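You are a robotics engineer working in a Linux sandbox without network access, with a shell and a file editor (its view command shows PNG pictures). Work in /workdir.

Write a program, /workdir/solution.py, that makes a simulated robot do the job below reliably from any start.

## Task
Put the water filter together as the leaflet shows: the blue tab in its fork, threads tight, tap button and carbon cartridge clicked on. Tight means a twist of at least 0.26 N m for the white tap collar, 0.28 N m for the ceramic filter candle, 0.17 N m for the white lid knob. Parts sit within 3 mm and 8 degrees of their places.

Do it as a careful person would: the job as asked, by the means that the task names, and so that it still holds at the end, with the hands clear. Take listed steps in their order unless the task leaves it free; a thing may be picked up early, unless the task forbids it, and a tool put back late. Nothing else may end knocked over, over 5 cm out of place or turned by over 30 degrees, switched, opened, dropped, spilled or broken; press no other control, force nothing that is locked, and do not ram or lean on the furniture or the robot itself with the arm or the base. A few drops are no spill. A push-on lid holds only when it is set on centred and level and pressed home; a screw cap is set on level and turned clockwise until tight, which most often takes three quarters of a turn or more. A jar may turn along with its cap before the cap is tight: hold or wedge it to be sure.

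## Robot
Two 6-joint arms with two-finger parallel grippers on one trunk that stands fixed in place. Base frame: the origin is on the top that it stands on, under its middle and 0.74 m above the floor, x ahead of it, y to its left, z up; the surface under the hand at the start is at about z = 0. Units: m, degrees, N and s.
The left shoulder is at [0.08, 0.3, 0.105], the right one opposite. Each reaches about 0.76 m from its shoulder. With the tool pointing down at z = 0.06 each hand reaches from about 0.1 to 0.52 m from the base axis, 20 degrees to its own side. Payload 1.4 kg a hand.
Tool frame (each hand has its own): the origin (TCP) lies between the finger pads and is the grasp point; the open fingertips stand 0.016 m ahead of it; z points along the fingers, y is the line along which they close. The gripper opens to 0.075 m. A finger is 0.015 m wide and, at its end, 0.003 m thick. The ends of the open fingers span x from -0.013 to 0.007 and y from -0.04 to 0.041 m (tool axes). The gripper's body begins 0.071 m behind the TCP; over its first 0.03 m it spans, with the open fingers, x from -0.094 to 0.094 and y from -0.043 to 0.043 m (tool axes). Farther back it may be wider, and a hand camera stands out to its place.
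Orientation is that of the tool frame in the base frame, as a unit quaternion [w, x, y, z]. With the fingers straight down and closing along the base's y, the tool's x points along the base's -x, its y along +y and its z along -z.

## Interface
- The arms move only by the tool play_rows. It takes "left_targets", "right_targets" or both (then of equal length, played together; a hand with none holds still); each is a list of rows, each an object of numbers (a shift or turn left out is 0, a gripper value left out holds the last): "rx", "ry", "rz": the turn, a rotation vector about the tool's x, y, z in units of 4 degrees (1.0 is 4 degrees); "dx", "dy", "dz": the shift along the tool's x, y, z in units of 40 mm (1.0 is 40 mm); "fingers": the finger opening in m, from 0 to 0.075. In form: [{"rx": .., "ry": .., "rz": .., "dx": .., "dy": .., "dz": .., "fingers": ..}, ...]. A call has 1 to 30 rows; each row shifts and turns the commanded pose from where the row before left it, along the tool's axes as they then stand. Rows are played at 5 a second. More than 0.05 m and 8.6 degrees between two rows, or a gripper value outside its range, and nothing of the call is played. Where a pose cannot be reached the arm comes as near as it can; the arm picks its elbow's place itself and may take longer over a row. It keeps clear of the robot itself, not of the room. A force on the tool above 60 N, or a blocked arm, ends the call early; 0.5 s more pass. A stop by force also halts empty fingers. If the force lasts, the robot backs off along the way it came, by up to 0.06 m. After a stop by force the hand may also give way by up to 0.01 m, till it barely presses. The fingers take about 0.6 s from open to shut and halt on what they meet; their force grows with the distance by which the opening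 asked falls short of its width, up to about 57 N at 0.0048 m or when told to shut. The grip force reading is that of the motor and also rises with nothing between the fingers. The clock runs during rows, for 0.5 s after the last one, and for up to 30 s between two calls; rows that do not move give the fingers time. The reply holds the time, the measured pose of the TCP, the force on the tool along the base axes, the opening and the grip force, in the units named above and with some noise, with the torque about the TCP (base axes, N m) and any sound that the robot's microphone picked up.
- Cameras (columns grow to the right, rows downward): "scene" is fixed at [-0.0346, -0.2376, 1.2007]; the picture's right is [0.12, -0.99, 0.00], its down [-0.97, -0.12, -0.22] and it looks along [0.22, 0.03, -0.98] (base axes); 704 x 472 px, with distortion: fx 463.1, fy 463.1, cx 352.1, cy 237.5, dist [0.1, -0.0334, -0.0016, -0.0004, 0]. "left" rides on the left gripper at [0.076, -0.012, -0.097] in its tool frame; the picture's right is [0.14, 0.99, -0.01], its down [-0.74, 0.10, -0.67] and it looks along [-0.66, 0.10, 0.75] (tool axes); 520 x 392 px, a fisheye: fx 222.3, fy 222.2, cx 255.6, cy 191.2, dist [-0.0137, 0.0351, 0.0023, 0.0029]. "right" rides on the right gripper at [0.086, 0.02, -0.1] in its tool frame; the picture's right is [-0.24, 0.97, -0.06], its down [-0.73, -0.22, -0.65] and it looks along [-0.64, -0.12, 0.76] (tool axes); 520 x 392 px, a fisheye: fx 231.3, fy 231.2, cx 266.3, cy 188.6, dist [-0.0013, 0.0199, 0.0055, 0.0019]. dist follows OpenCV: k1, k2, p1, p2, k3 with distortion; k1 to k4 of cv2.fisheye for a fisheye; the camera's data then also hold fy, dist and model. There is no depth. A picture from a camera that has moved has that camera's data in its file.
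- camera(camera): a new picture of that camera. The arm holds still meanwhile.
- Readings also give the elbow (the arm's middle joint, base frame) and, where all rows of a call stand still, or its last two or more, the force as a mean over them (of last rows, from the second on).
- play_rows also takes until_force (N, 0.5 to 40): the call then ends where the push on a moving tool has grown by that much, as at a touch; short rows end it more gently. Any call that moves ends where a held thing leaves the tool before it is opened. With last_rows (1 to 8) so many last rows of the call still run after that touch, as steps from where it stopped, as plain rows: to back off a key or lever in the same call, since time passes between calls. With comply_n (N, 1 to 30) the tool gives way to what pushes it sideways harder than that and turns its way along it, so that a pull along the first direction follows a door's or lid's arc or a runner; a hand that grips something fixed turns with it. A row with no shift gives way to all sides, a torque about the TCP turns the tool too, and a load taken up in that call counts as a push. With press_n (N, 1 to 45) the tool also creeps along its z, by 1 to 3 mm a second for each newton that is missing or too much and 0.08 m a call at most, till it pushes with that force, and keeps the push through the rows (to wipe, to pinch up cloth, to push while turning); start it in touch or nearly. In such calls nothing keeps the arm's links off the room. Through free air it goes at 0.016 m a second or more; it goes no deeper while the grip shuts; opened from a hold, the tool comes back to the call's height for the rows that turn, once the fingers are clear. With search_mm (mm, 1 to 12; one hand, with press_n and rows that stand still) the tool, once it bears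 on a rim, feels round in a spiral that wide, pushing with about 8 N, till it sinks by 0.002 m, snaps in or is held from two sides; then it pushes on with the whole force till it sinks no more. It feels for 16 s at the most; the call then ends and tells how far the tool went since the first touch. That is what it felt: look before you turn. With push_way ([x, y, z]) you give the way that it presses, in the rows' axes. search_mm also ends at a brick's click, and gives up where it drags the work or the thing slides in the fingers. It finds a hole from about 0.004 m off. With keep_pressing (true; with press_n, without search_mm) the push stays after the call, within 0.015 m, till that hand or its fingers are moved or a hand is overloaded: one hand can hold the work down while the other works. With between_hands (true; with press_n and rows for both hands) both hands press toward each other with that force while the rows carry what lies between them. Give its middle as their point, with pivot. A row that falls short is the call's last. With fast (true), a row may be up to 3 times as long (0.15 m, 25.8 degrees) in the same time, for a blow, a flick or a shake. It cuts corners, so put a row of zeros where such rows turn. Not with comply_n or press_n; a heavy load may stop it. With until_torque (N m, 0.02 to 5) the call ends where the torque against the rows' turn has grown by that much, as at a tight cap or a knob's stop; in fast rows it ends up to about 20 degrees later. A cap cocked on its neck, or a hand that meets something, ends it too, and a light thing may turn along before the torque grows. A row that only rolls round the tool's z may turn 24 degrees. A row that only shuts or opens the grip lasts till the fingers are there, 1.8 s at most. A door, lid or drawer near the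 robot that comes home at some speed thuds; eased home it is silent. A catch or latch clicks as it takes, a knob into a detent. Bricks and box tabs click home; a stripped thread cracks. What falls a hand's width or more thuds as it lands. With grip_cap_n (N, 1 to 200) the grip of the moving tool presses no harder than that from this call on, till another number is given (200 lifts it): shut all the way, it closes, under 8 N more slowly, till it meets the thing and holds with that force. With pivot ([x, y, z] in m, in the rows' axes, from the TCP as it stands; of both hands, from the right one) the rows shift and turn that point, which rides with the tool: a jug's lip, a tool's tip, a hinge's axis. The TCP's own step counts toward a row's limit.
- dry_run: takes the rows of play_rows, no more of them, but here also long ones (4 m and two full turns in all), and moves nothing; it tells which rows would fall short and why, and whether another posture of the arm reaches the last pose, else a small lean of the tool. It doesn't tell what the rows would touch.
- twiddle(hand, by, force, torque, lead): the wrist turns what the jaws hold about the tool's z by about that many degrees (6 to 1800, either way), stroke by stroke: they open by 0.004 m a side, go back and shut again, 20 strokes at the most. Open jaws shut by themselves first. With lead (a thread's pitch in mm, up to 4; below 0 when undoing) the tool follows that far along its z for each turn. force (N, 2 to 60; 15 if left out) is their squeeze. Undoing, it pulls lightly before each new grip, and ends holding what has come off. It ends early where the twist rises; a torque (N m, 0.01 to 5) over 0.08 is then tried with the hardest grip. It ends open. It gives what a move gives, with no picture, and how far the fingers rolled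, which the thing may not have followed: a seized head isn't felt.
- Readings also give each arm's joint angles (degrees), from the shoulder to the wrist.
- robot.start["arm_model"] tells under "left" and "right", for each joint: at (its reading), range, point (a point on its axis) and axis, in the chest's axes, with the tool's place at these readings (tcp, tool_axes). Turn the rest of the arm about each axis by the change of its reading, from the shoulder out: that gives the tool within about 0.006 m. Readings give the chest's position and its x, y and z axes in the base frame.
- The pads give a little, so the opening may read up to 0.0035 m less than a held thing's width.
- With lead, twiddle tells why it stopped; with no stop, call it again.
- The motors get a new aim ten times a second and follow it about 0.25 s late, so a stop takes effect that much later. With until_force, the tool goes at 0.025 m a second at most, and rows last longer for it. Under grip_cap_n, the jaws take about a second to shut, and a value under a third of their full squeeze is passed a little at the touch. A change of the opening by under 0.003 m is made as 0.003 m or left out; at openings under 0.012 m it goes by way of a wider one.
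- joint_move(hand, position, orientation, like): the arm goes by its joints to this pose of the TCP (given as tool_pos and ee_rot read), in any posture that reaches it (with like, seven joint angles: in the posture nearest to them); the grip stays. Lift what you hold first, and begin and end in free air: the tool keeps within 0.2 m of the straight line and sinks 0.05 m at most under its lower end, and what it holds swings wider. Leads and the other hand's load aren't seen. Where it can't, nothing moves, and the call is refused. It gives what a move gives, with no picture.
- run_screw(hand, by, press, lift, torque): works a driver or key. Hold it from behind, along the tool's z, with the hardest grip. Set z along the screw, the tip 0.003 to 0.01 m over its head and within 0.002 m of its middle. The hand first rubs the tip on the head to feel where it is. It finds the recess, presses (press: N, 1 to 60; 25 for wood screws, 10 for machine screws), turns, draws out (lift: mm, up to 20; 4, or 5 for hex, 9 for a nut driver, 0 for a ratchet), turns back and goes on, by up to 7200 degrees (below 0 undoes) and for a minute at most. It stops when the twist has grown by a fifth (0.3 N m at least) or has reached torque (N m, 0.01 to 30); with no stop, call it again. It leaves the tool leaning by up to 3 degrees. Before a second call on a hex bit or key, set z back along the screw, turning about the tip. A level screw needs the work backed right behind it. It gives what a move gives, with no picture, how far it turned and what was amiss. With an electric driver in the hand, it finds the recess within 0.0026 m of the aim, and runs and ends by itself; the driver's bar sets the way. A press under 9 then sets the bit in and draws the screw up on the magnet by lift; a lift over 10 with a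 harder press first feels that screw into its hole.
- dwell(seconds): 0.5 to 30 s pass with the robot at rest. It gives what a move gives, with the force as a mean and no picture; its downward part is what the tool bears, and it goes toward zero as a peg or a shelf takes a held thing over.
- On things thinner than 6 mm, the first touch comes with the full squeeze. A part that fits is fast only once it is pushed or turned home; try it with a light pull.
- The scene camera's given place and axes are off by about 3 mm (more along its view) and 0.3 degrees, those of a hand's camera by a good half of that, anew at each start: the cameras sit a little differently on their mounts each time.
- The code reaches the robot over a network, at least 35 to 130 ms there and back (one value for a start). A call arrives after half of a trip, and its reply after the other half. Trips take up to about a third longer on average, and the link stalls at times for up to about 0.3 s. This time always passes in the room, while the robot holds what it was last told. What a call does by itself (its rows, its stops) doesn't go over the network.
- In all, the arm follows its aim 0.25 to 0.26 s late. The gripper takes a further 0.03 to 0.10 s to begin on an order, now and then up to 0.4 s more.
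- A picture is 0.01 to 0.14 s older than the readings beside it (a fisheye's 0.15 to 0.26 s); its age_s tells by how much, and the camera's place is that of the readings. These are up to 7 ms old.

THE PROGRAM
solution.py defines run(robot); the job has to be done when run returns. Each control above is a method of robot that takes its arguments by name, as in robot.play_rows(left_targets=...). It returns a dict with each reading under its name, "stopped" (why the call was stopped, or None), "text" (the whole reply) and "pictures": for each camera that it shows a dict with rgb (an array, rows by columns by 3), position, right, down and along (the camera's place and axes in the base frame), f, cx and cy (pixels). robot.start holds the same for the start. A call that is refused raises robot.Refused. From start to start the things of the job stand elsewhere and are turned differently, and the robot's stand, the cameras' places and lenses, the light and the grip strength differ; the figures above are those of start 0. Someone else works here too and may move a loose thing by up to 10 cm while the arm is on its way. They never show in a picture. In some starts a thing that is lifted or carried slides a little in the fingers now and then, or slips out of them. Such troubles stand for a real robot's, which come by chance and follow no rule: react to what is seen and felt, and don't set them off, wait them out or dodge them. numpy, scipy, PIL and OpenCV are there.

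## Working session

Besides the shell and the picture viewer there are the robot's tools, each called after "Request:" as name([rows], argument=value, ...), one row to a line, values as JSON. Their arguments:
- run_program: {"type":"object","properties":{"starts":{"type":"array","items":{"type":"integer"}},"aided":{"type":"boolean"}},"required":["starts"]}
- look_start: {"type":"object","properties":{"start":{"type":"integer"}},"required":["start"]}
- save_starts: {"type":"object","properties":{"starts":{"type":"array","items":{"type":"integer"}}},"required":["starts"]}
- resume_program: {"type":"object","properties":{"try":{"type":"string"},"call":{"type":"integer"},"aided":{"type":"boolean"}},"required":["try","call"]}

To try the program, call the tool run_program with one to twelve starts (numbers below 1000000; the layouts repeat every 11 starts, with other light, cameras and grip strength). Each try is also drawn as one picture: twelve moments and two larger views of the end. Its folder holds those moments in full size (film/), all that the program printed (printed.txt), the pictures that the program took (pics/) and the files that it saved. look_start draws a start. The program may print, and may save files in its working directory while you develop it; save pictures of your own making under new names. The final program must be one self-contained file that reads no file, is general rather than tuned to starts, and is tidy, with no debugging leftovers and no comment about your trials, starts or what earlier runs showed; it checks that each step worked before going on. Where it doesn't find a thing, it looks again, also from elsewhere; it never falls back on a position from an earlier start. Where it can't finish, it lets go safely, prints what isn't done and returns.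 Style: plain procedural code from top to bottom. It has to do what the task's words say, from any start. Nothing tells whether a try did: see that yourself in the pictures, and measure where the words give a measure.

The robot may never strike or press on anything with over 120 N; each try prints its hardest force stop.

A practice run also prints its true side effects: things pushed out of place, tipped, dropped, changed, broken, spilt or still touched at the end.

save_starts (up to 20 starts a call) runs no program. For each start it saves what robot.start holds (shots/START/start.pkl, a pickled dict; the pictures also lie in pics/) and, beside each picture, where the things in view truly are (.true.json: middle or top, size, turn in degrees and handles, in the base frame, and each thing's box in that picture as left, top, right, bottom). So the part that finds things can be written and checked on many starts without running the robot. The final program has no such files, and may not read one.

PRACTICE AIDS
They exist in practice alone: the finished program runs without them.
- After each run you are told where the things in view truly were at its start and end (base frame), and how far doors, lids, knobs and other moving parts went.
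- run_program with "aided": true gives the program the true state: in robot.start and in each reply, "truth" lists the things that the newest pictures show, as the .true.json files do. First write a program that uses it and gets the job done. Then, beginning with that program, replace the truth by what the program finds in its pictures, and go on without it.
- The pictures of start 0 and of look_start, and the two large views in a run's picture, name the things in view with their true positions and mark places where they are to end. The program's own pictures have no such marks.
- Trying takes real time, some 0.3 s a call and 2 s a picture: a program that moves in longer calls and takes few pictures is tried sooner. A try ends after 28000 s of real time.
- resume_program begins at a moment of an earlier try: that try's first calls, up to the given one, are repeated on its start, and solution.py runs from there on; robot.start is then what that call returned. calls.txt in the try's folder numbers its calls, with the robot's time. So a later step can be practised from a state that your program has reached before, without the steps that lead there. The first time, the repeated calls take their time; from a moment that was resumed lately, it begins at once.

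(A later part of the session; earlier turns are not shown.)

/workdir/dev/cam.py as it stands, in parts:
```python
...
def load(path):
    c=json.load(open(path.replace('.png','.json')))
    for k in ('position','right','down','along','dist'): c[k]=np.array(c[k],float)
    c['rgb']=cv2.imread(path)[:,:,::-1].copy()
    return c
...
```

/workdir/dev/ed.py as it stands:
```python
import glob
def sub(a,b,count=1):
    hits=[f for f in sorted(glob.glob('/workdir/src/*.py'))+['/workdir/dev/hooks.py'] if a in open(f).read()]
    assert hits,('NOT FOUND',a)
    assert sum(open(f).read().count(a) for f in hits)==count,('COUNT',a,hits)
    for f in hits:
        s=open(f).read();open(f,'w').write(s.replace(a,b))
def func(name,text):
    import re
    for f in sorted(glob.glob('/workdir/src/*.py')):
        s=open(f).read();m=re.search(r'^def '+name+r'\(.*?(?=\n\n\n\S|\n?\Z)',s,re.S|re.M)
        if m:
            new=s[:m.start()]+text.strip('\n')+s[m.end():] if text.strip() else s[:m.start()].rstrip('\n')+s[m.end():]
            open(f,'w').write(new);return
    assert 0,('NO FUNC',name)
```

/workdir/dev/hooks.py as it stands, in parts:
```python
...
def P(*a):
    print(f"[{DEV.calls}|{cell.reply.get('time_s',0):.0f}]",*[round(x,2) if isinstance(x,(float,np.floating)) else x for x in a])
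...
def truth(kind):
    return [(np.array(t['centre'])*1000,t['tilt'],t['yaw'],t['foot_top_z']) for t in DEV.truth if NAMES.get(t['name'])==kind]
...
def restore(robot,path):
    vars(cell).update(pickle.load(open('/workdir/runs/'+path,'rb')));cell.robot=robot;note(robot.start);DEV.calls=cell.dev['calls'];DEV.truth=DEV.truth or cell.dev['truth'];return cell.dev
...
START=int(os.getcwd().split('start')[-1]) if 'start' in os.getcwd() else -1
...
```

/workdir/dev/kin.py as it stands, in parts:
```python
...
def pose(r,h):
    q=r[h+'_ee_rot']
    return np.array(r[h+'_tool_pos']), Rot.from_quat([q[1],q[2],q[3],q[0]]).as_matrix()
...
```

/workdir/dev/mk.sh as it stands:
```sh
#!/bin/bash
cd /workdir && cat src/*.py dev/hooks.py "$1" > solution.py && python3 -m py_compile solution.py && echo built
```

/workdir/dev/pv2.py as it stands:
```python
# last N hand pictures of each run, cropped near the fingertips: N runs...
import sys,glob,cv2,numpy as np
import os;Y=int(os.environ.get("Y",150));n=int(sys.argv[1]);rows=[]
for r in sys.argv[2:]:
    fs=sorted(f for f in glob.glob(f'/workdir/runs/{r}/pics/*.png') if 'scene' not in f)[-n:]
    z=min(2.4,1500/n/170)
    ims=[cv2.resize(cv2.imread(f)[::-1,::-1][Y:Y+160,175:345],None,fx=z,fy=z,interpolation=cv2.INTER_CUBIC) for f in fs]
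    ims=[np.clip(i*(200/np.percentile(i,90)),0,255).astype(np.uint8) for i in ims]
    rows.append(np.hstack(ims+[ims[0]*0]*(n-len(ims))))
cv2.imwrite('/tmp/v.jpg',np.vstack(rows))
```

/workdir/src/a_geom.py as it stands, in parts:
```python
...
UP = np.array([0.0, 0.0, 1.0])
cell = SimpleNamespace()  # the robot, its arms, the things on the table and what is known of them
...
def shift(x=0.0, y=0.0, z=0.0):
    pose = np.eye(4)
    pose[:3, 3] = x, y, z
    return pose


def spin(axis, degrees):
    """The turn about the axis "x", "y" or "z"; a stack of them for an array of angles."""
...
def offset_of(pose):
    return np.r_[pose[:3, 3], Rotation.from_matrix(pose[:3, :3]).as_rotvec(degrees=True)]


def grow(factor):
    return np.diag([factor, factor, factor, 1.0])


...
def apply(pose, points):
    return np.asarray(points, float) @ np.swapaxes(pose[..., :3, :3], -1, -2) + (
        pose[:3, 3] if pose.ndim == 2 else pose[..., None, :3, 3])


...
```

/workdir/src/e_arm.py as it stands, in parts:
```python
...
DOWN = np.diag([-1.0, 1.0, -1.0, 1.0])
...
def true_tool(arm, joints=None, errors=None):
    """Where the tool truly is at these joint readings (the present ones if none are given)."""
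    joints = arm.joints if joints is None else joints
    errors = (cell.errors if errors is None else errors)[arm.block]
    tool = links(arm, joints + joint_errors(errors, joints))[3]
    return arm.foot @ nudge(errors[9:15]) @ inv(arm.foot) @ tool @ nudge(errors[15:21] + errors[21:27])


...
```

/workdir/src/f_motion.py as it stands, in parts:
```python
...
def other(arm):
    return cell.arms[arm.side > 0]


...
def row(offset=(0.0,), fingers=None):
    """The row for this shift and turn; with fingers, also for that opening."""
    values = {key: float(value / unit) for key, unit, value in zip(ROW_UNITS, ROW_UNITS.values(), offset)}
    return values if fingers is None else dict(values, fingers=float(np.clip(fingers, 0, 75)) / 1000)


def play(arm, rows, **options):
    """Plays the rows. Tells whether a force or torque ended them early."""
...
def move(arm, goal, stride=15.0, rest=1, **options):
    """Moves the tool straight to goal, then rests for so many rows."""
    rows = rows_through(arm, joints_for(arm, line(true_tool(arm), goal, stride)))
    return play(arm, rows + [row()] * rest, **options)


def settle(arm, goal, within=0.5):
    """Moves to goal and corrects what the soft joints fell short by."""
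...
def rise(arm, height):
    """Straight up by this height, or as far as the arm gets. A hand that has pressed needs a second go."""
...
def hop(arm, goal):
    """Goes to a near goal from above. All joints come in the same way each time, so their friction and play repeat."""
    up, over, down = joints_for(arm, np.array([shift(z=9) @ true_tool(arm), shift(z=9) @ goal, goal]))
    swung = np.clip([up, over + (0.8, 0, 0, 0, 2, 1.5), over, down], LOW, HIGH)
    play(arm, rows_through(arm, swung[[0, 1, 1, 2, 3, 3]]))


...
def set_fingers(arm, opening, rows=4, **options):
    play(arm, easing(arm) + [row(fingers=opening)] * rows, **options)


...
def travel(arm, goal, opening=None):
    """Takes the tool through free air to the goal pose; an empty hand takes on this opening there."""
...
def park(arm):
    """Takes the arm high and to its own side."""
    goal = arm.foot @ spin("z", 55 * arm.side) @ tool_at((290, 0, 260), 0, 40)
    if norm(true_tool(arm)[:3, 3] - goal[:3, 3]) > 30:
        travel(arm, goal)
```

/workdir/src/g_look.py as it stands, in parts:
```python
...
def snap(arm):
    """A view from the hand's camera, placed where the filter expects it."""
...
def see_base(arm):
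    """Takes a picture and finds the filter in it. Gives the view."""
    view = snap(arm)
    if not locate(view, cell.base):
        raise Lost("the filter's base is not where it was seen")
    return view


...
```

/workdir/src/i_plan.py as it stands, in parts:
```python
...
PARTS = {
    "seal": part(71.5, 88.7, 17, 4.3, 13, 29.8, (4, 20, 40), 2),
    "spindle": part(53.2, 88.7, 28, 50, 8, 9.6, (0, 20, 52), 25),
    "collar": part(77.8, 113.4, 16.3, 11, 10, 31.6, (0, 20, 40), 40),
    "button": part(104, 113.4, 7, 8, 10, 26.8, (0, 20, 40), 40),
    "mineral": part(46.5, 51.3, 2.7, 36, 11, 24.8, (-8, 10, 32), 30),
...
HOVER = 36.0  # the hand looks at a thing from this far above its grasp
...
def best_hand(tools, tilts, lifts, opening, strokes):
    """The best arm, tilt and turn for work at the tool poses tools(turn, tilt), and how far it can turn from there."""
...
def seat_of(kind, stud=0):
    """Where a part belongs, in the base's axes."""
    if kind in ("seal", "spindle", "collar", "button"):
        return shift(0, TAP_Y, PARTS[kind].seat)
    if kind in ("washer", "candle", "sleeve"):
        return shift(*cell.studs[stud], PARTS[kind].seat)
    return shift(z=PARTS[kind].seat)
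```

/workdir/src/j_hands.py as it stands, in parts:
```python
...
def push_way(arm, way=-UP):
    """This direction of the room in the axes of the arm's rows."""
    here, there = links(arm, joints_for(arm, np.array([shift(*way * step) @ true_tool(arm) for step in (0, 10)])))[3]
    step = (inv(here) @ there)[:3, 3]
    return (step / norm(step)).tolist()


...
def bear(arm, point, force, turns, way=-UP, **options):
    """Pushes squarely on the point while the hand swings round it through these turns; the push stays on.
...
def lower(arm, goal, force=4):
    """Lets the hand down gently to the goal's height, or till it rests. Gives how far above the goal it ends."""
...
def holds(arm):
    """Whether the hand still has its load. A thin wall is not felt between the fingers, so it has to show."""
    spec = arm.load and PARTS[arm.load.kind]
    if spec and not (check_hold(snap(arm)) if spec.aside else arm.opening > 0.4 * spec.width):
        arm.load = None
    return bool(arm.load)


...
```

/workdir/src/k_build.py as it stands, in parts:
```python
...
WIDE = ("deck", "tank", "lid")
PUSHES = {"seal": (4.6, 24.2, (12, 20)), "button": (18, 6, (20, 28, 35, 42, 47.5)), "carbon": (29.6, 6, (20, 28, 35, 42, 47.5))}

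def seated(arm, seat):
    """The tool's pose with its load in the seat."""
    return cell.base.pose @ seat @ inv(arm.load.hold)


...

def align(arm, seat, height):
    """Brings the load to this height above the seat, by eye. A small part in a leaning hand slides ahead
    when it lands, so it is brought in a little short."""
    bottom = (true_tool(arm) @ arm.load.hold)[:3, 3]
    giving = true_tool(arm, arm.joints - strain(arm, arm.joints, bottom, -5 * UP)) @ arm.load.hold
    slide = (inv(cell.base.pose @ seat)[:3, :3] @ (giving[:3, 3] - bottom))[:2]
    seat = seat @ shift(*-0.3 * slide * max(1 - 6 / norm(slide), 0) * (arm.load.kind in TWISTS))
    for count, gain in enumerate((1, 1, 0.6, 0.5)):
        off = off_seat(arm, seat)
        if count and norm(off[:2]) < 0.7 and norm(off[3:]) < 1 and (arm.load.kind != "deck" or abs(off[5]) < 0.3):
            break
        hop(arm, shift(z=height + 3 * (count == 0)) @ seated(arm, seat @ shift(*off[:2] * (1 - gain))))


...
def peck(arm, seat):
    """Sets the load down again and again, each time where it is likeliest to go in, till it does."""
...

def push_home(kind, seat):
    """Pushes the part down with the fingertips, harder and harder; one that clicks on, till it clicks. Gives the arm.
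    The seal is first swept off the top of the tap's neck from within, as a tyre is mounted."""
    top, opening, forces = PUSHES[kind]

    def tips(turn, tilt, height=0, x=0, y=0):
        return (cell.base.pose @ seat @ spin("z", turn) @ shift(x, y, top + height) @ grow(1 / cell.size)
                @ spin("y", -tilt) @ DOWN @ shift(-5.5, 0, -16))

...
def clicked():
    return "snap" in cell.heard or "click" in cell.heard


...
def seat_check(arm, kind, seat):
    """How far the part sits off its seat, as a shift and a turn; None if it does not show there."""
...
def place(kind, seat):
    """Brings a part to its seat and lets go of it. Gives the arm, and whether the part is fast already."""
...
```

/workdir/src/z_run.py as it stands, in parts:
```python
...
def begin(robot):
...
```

View /tmp/v.jpg

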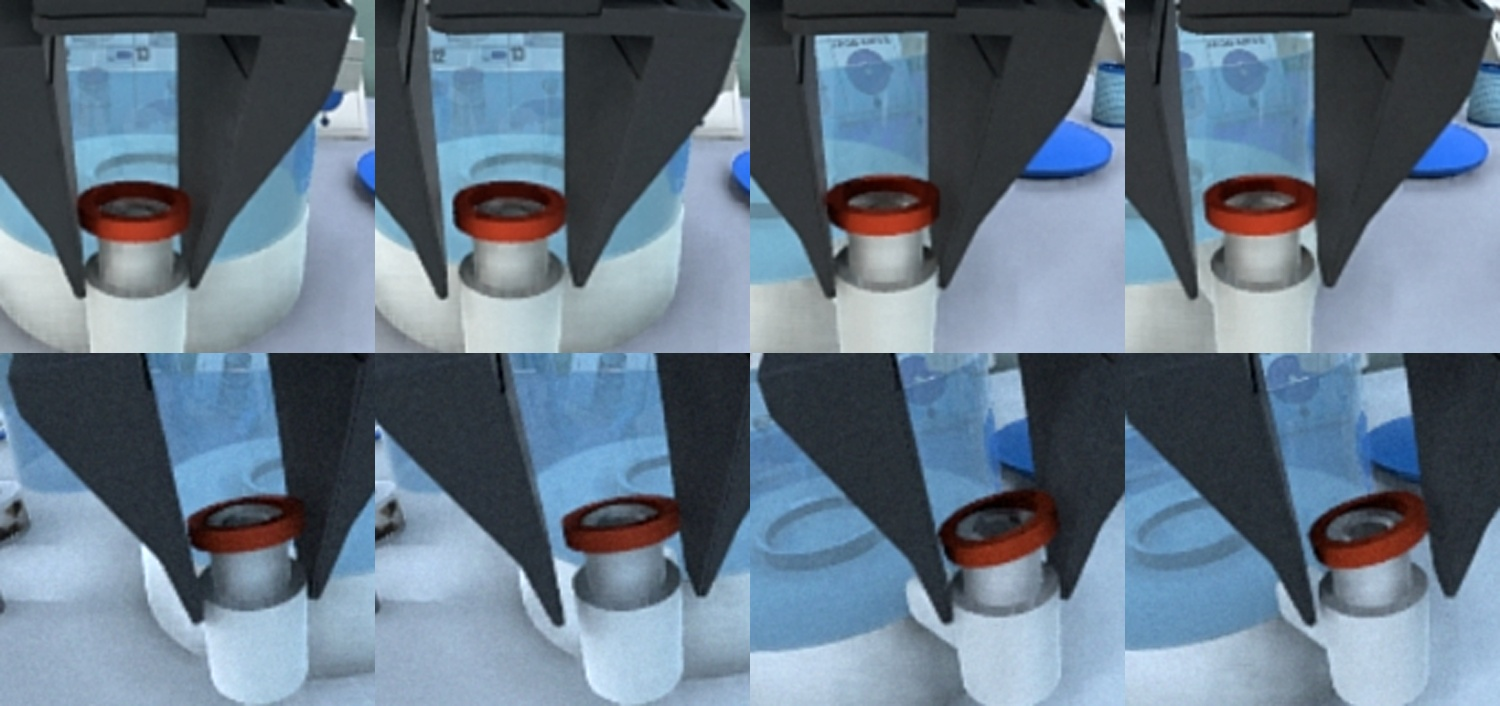

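```bash
cd /workdir && cat > exp/e37.py <<'E'
def ST(): return [(t[0].round().tolist(),t[1],t[2],t[3]) for t in truth('seal')]
def experiment(robot):
    d=restore(robot,f'050_start{START}/r.pkl');seat=seat_of('seal');arm=[a for a in cell.arms if a.name==d['arm']][0]
    w=23.5*cell.size
    def tips(turn,tilt,height=0):
        return cell.base.pose@seat@spin('z',turn)@shift(z=height+4.6)@grow(1/cell.size)@spin('y',-tilt)@DOWN@shift(-5.5,0,-16)
    arm,tilt,turn,stroke=best_hand(tips,(8,14,20),(0,10,30),w+8,True)
    travel(arm,tips(turn,tilt,34),w)
    for t in (0,-stroke):
        move(arm,tips(turn+t,tilt,30));see_base(arm)
        hop(arm,tips(turn+t,tilt,22));snap(arm);P('over',offset_of(inv(tips(turn+t,tilt,22))@true_tool(arm)),ST())
        lower(arm,tips(turn+t,tilt),3);snap(arm);P(ST())
        for f in (6,10,16):
            bear(arm,apply(true_tool(arm),(5.5,0,16)),f,[0]*5);snap(arm);P(f,ST())
        rise(arm,25);snap(arm);P(ST())
E
dev/mk.sh exp/e37.py
```

```text
built
```

Request:
resume_program(try="050_start1", call=42, aided=true)

```text
start 1: the program ran to its end; ended at 132 s after 36 calls; force stops 0; side effects: none; picture: runs/053_start1/film.png
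truly, at the start (base frame, m): filter base middle [0.375, -0.085, 0.055], turned -92.0 degrees; red tap seal middle [0.402, -0.522, -0.007], turned -153.0 degrees; tap spindle middle [0.152, 0.049, 0.021], turned 112.0 degrees; mineral stone cartridge middle [0.315, 0.079, 0.011], turned -59.0 degrees; candle deck middle [0.494, 0.333, 0.013], turned -74.0 degrees; black rubber washer middle [0.318, -0.426, -0.007], turned -156.0 degrees; blue mesh sleeve middle [0.539, 0.001, 0.025], turned -160.0 degrees; black rubber washer middle [0.121, 0.121, -0.007], turned 76.0 degrees; blue mesh sleeve middle [0.228, -0.465, 0.025], turned 158.0 degrees; black rubber washer middle [0.189, -0.243, -0.007], turned 2.0 degrees; blue mesh sleeve middle [0.496, -0.498, 0.025], turned 3.0 degrees; clear upper tank middle [0.477, 0.133, 0.049], turned -70.0 degrees; blue filter lid middle [0.481, -0.332, 0.014], turned -141.0 degrees; white tap collar middle [0.118, 0.215, 0.001], turned 51.0 degrees; blue tap button middle [0.26, 0.262, 0.0], turned -105.0 degrees; black carbon cartridge middle [0.263, 0.35, 0.005], turned 139.0 degrees
truly, at the end (base frame, m): filter base middle [0.375, -0.085, 0.055], turned -92.0 degrees; red tap seal middle [0.276, -0.075, 0.067], turned -94.0 degrees; tap spindle middle [0.152, 0.049, 0.021], turned 112.0 degrees; mineral stone cartridge middle [0.315, 0.079, 0.011], turned -59.0 degrees; candle deck middle [0.494, 0.333, 0.013], turned -74.0 degrees; black rubber washer middle [0.318, -0.426, -0.007], turned -156.0 degrees; blue mesh sleeve middle [0.539, 0.001, 0.025], turned -160.0 degrees; black rubber washer middle [0.121, 0.121, -0.007], turned 76.0 degrees; blue mesh sleeve middle [0.228, -0.465, 0.025], turned 158.0 degrees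; black rubber washer middle [0.189, -0.243, -0.007], turned 2.0 degrees; blue mesh sleeve middle [0.496, -0.498, 0.025], turned 3.0 degrees; clear upper tank middle [0.477, 0.133, 0.049], turned -70.0 degrees; blue filter lid middle [0.481, -0.332, 0.014], turned -141.0 degrees; white tap collar middle [0.118, 0.215, 0.001], turned 51.0 degrees; blue tap button middle [0.26, 0.262, 0.0], turned -105.0 degrees; black carbon cartridge middle [0.263, 0.35, 0.005], turned 139.0 degrees
```

Request:
resume_program(try="050_start6", call=47, aided=true)

```text
start 6: the program ran to its end; ended at 133 s after 33 calls; force stops 0; side effects: none; picture: runs/054_start6/film.png
truly, at the start (base frame, m): filter base middle [0.341, -0.016, 0.061], turned -78.0 degrees; red tap seal middle [0.172, -0.004, 0.001], turned -61.0 degrees; tap spindle middle [0.271, 0.136, 0.028], turned -157.0 degrees; mineral stone cartridge middle [0.338, 0.214, 0.018], turned -98.0 degrees; candle deck middle [0.508, 0.499, 0.021], turned -87.0 degrees; black rubber washer middle [0.202, 0.152, 0.001], turned -155.0 degrees; blue mesh sleeve middle [0.308, 0.333, 0.032], turned -130.0 degrees; black rubber washer middle [0.263, -0.179, 0.001], turned 176.0 degrees; blue mesh sleeve middle [0.369, -0.424, 0.032], turned 19.0 degrees; black rubber washer middle [0.207, -0.149, 0.001], turned -65.0 degrees; blue mesh sleeve middle [0.205, -0.398, 0.032], turned 137.0 degrees; clear upper tank middle [0.486, 0.231, 0.055], turned 175.0 degrees; blue filter lid middle [0.454, -0.236, 0.022], turned -30.0 degrees; white tap collar middle [0.354, 0.283, 0.009], turned -110.0 degrees; blue tap button middle [0.152, 0.076, 0.008], turned -144.0 degrees; black carbon cartridge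 middle [0.146, 0.404, 0.013], turned -171.0 degrees
truly, at the end (base frame, m): filter base middle [0.341, -0.016, 0.061], turned -78.0 degrees; red tap seal middle [0.249, -0.025, 0.083], turned -58.0 degrees; tap spindle middle [0.271, 0.136, 0.028], turned -157.0 degrees; mineral stone cartridge middle [0.338, 0.214, 0.018], turned -98.0 degrees; candle deck middle [0.508, 0.499, 0.021], turned -87.0 degrees; black rubber washer middle [0.202, 0.152, 0.001], turned -155.0 degrees; blue mesh sleeve middle [0.308, 0.333, 0.032], turned -130.0 degrees; black rubber washer middle [0.263, -0.179, 0.001], turned 176.0 degrees; blue mesh sleeve middle [0.369, -0.424, 0.032], turned 19.0 degrees; black rubber washer middle [0.207, -0.149, 0.001], turned -65.0 degrees; blue mesh sleeve middle [0.205, -0.398, 0.032], turned 137.0 degrees; clear upper tank middle [0.486, 0.231, 0.055], turned 175.0 degrees; blue filter lid middle [0.454, -0.236, 0.022], turned -30.0 degrees; white tap collar middle [0.354, 0.283, 0.009], turned -110.0 degrees; blue tap button middle [0.152, 0.076, 0.008], turned -144.0 degrees; black carbon cartridge middle [0.146, 0.404, 0.013], turned -171.0 degrees
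```

```bash
cd /workdir && cat runs/053_start1/log.txt runs/054_start6/log.txt | cut -c1-170; python3 - <<'E'
import glob,cv2,numpy as np
rows=[]
for r in ('053_start1','054_start6'):
    fs=sorted(f for f in glob.glob(f'/workdir/runs/{r}/pics/*.png') if 'scene' not in f)[-14:]
    for k in (1,8):
        ims=[cv2.resize(cv2.imread(f)[::-1,::-1][170:320,195:325],None,fx=1.9,fy=1.9,interpolation=cv2.INTER_CUBIC) for f in fs[k:k+6]]
        rows.append(np.hstack([np.clip(i*(200/np.percentile(i,90)),0,255).astype(np.uint8) for i in ims]))
cv2.imwrite('/tmp/v.jpg',np.vstack(rows))
E
```

```text
[42|85] best_hand fn (8 14 20) (0 10 30) 31.3 True -> (right 20 -160.0 120.0)
[47|93] over [ 0.8 -0.  -0.4  0.1  0.  -0.1] [([277.0, -74.0, 82.0], 4, -95.0, [0.078, 0.086])]
[53|105] lower right [275.7 -73.2  88.1] 3 -> 1.1 F[-0.6 -0.1  4. ] T[-0.04, 0.03, 0.03] o22.1 z89.1
[54|105] [([276.0, -75.0, 67.0], 0, -94.0, [0.064, 0.069])]
[55|107]   bear 6 0 moved [-0.2 -0.1 -0. ] [ 0.1 -0.1 -0. ] F[-0.3  0.3  5.3] T[-0.02, 0.0, -0.05] o22.1 z89.1 
[56|107] 6 [([276.0, -75.0, 67.0], 0, -94.0, [0.064, 0.069])]
[57|109]   bear 10 0 moved [-0.4  0.1 -0.4] [-0.1  0.4  0.1] F[-0.6 -0.3  8.8] T[-0.08, 0.04, 0.0] o22.1 z88.7 
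[58|109] 10 [([276.0, -75.0, 67.0], 0, -94.0, [0.064, 0.069])]
[59|110]   bear 16 0 moved [-0.4  0.1 -1. ] [ 0.  -0.2  0.1] F[-0.2 -0.1 14.7] T[-0.11, 0.08, 0.02] o22.1 z87.7 [ 0.  1.  1.  1.  1. -0.]
[60|110] 16 [([276.0, -75.0, 67.0], 0, -94.0, [0.064, 0.069])]
[62|112] [([276.0, -75.0, 67.0], 0, -94.0, [0.064, 0.069])]
[66|119] over [-0.8  0.6 -0.8  0.  -0.1  0.2] [([276.0, -75.0, 67.0], 0, -94.0, [0.064, 0.069])]
[69|126] lower right [275.1 -72.7  88.1] 3 -> 1.3 F[-0.5  0.1  4.9] T[-0.04, 0.05, 0.01] o22.1 z89.3
[70|126] [([276.0, -75.0, 67.0], 0, -94.0, [0.064, 0.069])]
[71|127]   bear 6 0 moved [-0.6  0.2 -0.1] [-0.2  0.3  0.1] F[-0.   0.5  5.8] T[0.01, -0.03, 0.01] o22.1 z89.2 
[72|127] 6 [([276.0, -75.0, 67.0], 0, -94.0, [0.064, 0.069])]
[73|129]   bear 10 0 moved [-0.  -0.1 -0.6] [0.1 0.1 0. ] F[0.1 0.6 9.4] T[-0.04, 0.06, 0.02] o22.1 z88.6 
[74|129] 10 [([276.0, -75.0, 67.0], 0, -94.0, [0.064, 0.069])]
[75|131]   bear 16 0 moved [-0.3 -0.1 -0.6] [-0.2  0.1 -0. ] F[-0.2 -0.6 14.8] T[0.0, 0.08, 0.02] o22.1 z88.0 [ 0.  1.  1.  1. -1.  0.]
[76|131] 16 [([276.0, -75.0, 67.0], 0, -94.0, [0.064, 0.069])]
[78|132] [([276.0, -75.0, 67.0], 0, -94.0, [0.064, 0.069])]
real 62 cpu 2 {'play_rows': [7, 11, 18], 'camera': [14, 11, 0], 'play_rows+press': [15, 37, 29]}
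[47|92] best_hand fn (8 14 20) (0 10 30) 30.8 True -> (right 20 -170.0 120.0)
[52|99] over [-0.6  0.1 -1.2  0.1  0.6  0. ] [([249.0, -27.0, 88.0], 14, -86.0, [0.081, 0.096])]
[55|106] lower right [248.9 -24.2  90.7] 3 -> 3.8 F[-0.2 -0.   4.2] T[-0.08, -0.04, 0.01] o23.6 z94.5
[56|106] [([249.0, -27.0, 84.0], 41, -79.0, [0.07, 0.099])]
[57|108]   bear 6 0 moved [ 0.6 -0.3 -0.6] [ 0.3 -0.  -0.1] F[-0.2  0.5  4.3] T[-0.04, 0.0, 0.04] o23.6 z93.9 
[58|108] 6 [([249.0, -27.0, 84.0], 41, -79.0, [0.07, 0.099])]
[59|110]   bear 10 0 moved [-0.6 -0.2 -0.3] [-0.4  0.1  0.1] F[-0.9 -0.3  8.2] T[-0.02, -0.07, -0.01] o23.6 z93.6 
[60|110] 10 [([249.0, -27.0, 84.0], 41, -79.0, [0.07, 0.099])]
[61|112]   bear 16 0 moved [ 0.5 -0.7 -1.4] [ 0.  -0.   0.3] F[-1.2 -0.3 14.2] T[-0.05, -0.16, 0.04] o23.9 z92.2 [0. 1. 1. 1. 1. 0.]
[62|112] 16 [([249.0, -27.0, 84.0], 41, -79.0, [0.069, 0.099])]
[64|113] [([249.0, -27.0, 84.0], 41, -74.0, [0.069, 0.099])]
[68|120] over [ 0.4 -0.8 -0.5  0.3  0.1 -0. ] [([249.0, -27.0, 84.0], 41, -74.0, [0.069, 0.099])]
[71|127] lower right [247.9 -23.7  90.5] 3 -> 3.6 F[0.6 1.2 4. ] T[0.05, 0.0, 0.0] o23.6 z94.1
[72|127] [([249.0, -26.0, 83.0], 50, -58.0, [0.066, 0.1])]
[73|128]   bear 6 0 moved [-0.5  0.1 -1.3] [ 0.   0.1 -0.1] F[-0.2 -1.1  5.3] T[0.02, -0.01, -0.02] o23.9 z92.8 
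[74|128] 6 [([249.0, -25.0, 83.0], 51, -58.0, [0.066, 0.1])]
[75|130]   bear 10 0 moved [-0.1 -0.4 -0.4] [-0.2  0.2 -0. ] F[ 0.2 -0.4  8.3] T[0.02, -0.03, -0.02] o23.9 z92.4 
[76|130] 10 [([249.0, -25.0, 83.0], 51, -58.0, [0.066, 0.101])]
[77|132]   bear 16 0 moved [-0.9  0.4 -1.3] [ 0.3 -0.1  0.2] F[ 1.2  0.6 15. ] T[0.11, 0.01, 0.03] o24.2 z91.2 [ 0.  1.  1.  1. -1. -0.]
[78|132] 16 [([249.0, -25.0, 83.0], 52, -58.0, [0.066, 0.101])]
[80|133] [([249.0, -25.0, 83.0], 52, -58.0, [0.066, 0.101])]
real 53 cpu 2 {'play_rows': [7, 11, 17], 'camera': [14, 12, 0], 'play_rows+press': [12, 28, 24]}
```

View /tmp/v.jpg

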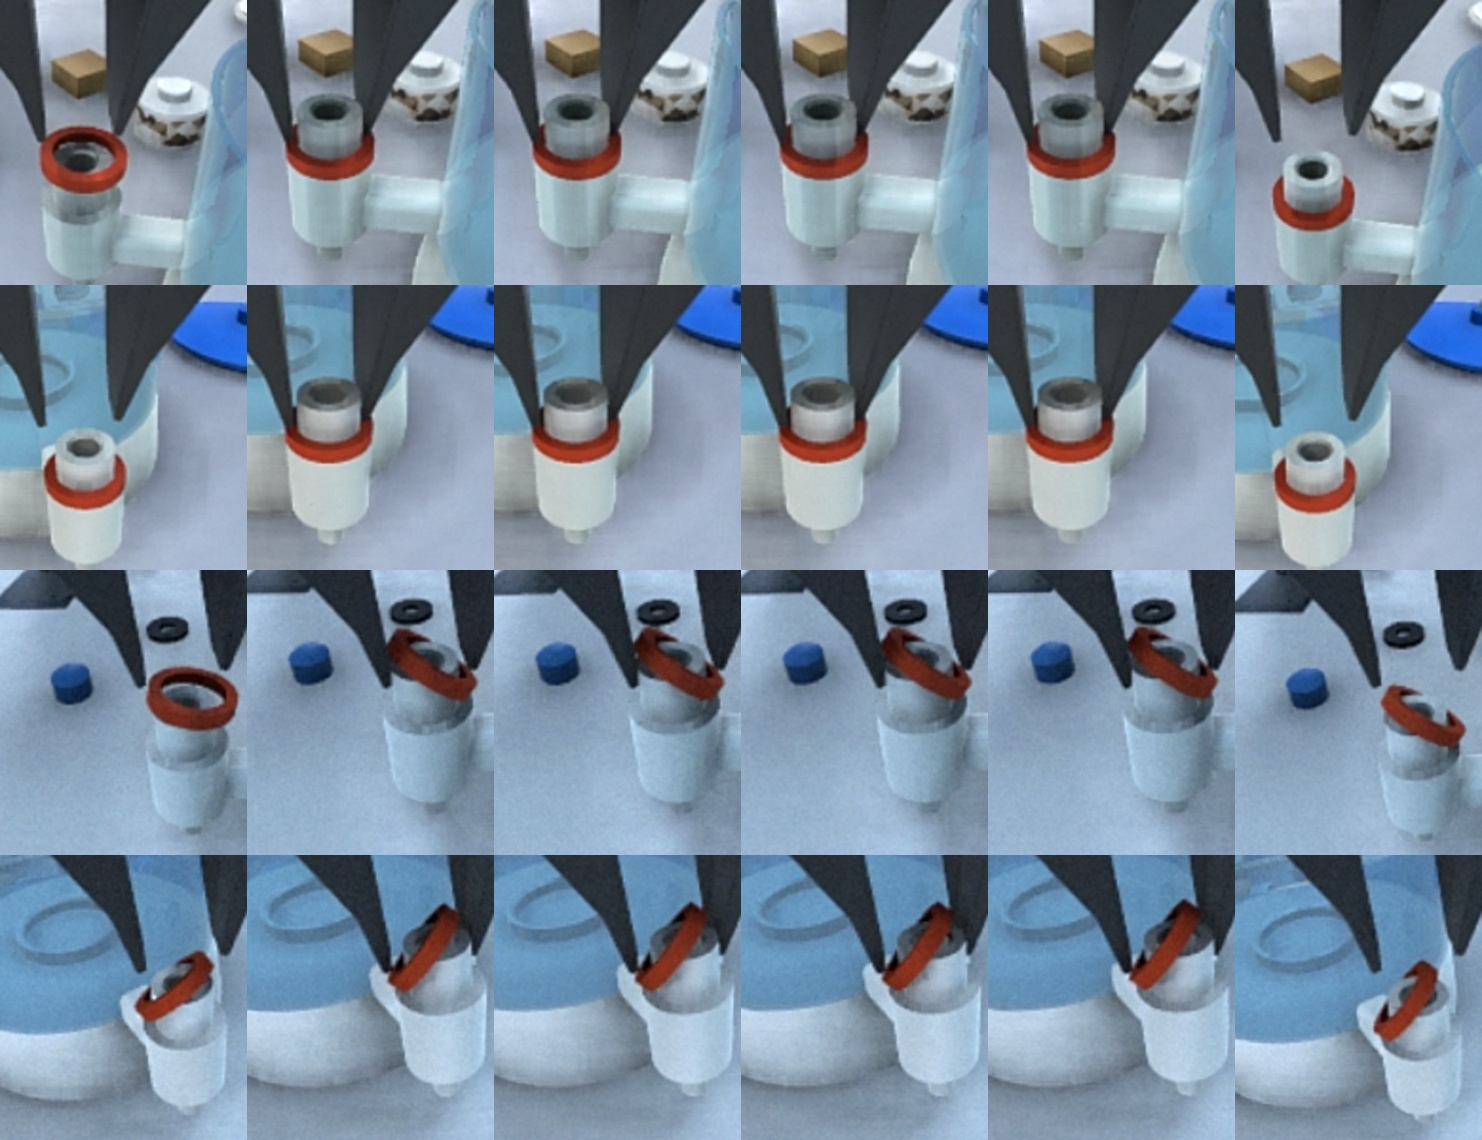

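```bash
cd /workdir && python3 - <<'E'
exec(open('/workdir/dev/ed.py').read())
sub('(4, 20, 40), 2),','(4, 20, 40), 8),')
sub('arm.opening > 0.4 * spec.width','arm.opening > 0.3 * spec.width')
sub('''PUSHES = {"seal": (4.6, 24.2, (12, 20)), "button": (18, 6, (20, 28, 35, 42, 47.5)), "carbon": (29.6, 6, (20, 28, 35, 42, 47.5))}''',
'''CLICKS = (20, 28, 35, 42, 47.5)
PUSHES = {"seal": (4.6, 22.6, (7,)), "button": (18, 6, CLICKS), "carbon": (29.6, 6, CLICKS)}  # height, opening, forces''')
func('push_home','''
def fingertips(seat):
    """A function that gives the tool's pose with its fingertips at a height above the seat."""
    return lambda turn, tilt, height=0: (cell.base.pose @ seat @ spin("z", turn) @ shift(z=height) @ grow(1 / cell.size)
                                         @ spin("y", -tilt) @ DOWN @ shift(-5.5, 0, -16))


def start_seal(seat):
    """Works the seal onto the top of the tap's neck. The tap's body is as wide as the seal, so fingers that shut
    on it bring the seal to the middle. Then they press it level with the neck's top."""
    tips, wide = fingertips(seat), PARTS["seal"].width * cell.size + 8
    arm, tilt, turn, stroke = best_hand(tips, (8, 14, 20, 28), (-6, 15, 36), wide, True)
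    turns = turn - np.linspace(0, min(stroke, 100), 3)
    park(other(arm))
    travel(arm, tips(turn, tilt, 36), wide)
    see_base(arm)
    for turn in turns:
        move(arm, tips(turn, tilt, -6) @ shift(3), 8)
        play(arm, [row(fingers=0)] * 3 + [row(fingers=wide)] * 2, grip_cap_n=5)
    for turn in turns[::-2]:
        rise(arm, tips(turn, tilt, 34)[2, 3] - true_tool(arm)[2, 3])
        move(arm, tips(turn, tilt, 34))
        set_fingers(arm, 19 * cell.size, 3, grip_cap_n=200)
        see_base(arm)
        hop(arm, tips(turn, tilt, 28))
        lower(arm, tips(turn, tilt, 16), 4)
    rise(arm, 20)
    return arm


def push_home(kind, seat):
    """Pushes the part down with the fingertips, harder and harder; one that clicks on, till it clicks. Gives the arm."""
    top, opening, forces = PUSHES[kind]
    tips, start = fingertips(seat @ shift(z=top)), PARTS[kind].caught + 4
    arm, tilt, turn, _ = best_hand(tips, (8, 14, 20, 28, 36, 44), (0, start + 12), opening + 3, False)
    park(other(arm))
    travel(arm, tips(turn, tilt, start + 12))
    see_base(arm)
    set_fingers(arm, opening * cell.size, 3, grip_cap_n=200)
    settle(arm, tips(turn, tilt, start), 0.4)
    inward = -apply(cell.base.pose, seat[:3, 3] * (1, 1, 0)) + cell.base.pose[:3, 3]
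    if lower(arm, tips(turn, tilt), 5) > 8 and kind == "seal":  # a fingertip rests on the neck
        play(arm, [row(fingers=arm.opening + 3.1)] * 12, press_n=4, push_way=push_way(arm))
        lower(arm, tips(turn, tilt), 5)
    for force in forces:
        bear(arm, apply(true_tool(arm), (5.5, 0, 16)), force, [0] * 5, inward / 650 - UP)
        if clicked():
            break
    rise(arm, HOVER)
    set_fingers(arm, 45, 2)
    return arm
''')
sub('''    align(arm, seat, height)
    peck(arm, seat)''','''    align(arm, seat, height)
    if arm.load.kind != "seal":
        return peck(arm, seat)
    lower(arm, seated(arm, seat), 2)  # it is squashed in the fingers, so it is laid on top of the neck and let spring back
    play(arm, [row(fingers=opening) for opening in np.arange(arm.opening, 31 * cell.size, 3.1)[1:] for _ in range(2)])''')
E
cat > exp/e38.py <<'E'
def ST(): return [(t[0].round().tolist(),t[1],t[2],t[3]) for t in truth('seal')]
_lower=lower
def lower(arm,*a):
    r=_lower(arm,*a)
    if true_tool(arm)[2,3]>50: snap(arm);P(ST())
    return r
def experiment(robot):
    seat=seat_of('seal')
    if robot.start['time_s']>1: d=restore(robot,f'050_start{START}/r.pkl')
    else:
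        begin(robot);arm,_=place('seal',seat);P(seat_check(arm,'seal',seat@shift(z=17)),ST())
    arm=start_seal(seat);P(seat_check(arm,'seal',seat@shift(z=12.4)),ST())
    arm=push_home('seal',seat);P(seat_check(arm,'seal',seat),ST())
E
dev/mk.sh exp/e38.py
```

```text
built
```

Request:
resume_program(try="050_start6", call=47, aided=true)

```text
start 6: the program ran to its end; ended at 153 s after 40 calls; force stops 0; side effects: none; picture: runs/055_start6/film.png
truly, at the start (base frame, m): filter base middle [0.341, -0.016, 0.061], turned -78.0 degrees; red tap seal middle [0.172, -0.004, 0.001], turned -61.0 degrees; tap spindle middle [0.271, 0.136, 0.028], turned -157.0 degrees; mineral stone cartridge middle [0.338, 0.214, 0.018], turned -98.0 degrees; candle deck middle [0.508, 0.499, 0.021], turned -87.0 degrees; black rubber washer middle [0.202, 0.152, 0.001], turned -155.0 degrees; blue mesh sleeve middle [0.308, 0.333, 0.032], turned -130.0 degrees; black rubber washer middle [0.263, -0.179, 0.001], turned 176.0 degrees; blue mesh sleeve middle [0.369, -0.424, 0.032], turned 19.0 degrees; black rubber washer middle [0.207, -0.149, 0.001], turned -65.0 degrees; blue mesh sleeve middle [0.205, -0.398, 0.032], turned 137.0 degrees; clear upper tank middle [0.486, 0.231, 0.055], turned 175.0 degrees; blue filter lid middle [0.454, -0.236, 0.022], turned -30.0 degrees; white tap collar middle [0.354, 0.283, 0.009], turned -110.0 degrees; blue tap button middle [0.152, 0.076, 0.008], turned -144.0 degrees; black carbon cartridge middle [0.146, 0.404, 0.013], turned -171.0 degrees
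truly, at the end (base frame, m): filter base middle [0.342, -0.016, 0.061], turned -78.0 degrees; red tap seal middle [0.247, -0.029, 0.073], turned -78.0 degrees; tap spindle middle [0.271, 0.136, 0.028], turned -157.0 degrees; mineral stone cartridge middle [0.338, 0.214, 0.018], turned -98.0 degrees; candle deck middle [0.508, 0.499, 0.021], turned -87.0 degrees; black rubber washer middle [0.202, 0.152, 0.001], turned -155.0 degrees; blue mesh sleeve middle [0.308, 0.333, 0.032], turned -130.0 degrees; black rubber washer middle [0.263, -0.179, 0.001], turned 176.0 degrees; blue mesh sleeve middle [0.369, -0.424, 0.032], turned 19.0 degrees; black rubber washer middle [0.207, -0.149, 0.001], turned -65.0 degrees; blue mesh sleeve middle [0.205, -0.398, 0.032], turned 137.0 degrees; clear upper tank middle [0.486, 0.231, 0.055], turned 175.0 degrees; blue filter lid middle [0.454, -0.236, 0.022], turned -30.0 degrees; white tap collar middle [0.354, 0.283, 0.009], turned -110.0 degrees; blue tap button middle [0.152, 0.076, 0.008], turned -144.0 degrees; black carbon cartridge middle [0.146, 0.404, 0.013], turned -171.0 degrees
```

```bash
cd /workdir && cat runs/055_start6/log.txt | cut -c1-170; python3 dev/pv2.py 8 055_start6
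```

```text
[47|92] best_hand fn (8 14 20 28) (-6 15 36) 36.9 True -> (right 28 170.0 110.0)
[62|122] lower right [246.  -23.7 101.5] 4 -> 1.7 F[-0.6  0.3  5.4] T[-0.02, 0.06, 0.03] o18.0 z103.3
[63|122] [([247.0, -29.0, 84.0], 16, -81.0, [0.076, 0.091])]
[70|134] lower right [248.8 -26.8 101.5] 4 -> 1.6 F[-0.1 -0.2  6. ] T[-0.09, 0.08, 0.01] o18.0 z103.2
[71|134] [([247.0, -29.0, 83.0], 6, -81.0, [0.078, 0.087])]
[73|135] seat_check right seal [   0.  -124.1   83.9] -> [ 0.2 -0.2 -0.9 -4.6  2.7 -0. ]
[73|135] [ 0.2 -0.2 -0.9 -4.6  2.7 -0. ] [([247.0, -29.0, 83.0], 6, -81.0, [0.078, 0.087])]
[73|135] best_hand fn (8 14 20 28 36 44) (0 33) 25.6 False -> (right 20 130.0 0.0)
[82|149] lower right [248.5 -24.2  90.7] 5 -> 1.3 F[-0.3 -0.7  5.7] T[-0.01, -0.03, 0.02] o22.0 z92.0
[83|149] [([247.0, -29.0, 73.0], 0, -78.0, [0.07, 0.075])]
[84|151]   bear 7 0 moved [ 0.4 -0.5 -0.4] [-0.1  0.1 -0. ] F[-1.6 -1.8  5.9] T[-0.04, 0.05, 0.02] o22.0 z91.5 
[87|153] seat_check right seal [   0.  -124.1   71.5] -> [ 0.1  0.   0.6  0.3 -0.3  0. ]
[87|153] [ 0.1  0.   0.6  0.3 -0.3  0. ] [([247.0, -29.0, 73.0], 0, -78.0, [0.07, 0.075])]
real 60 cpu 3 {'play_rows': [23, 31, 46], 'camera': [9, 8, 0], 'play_rows+press': [8, 18, 15]}
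```

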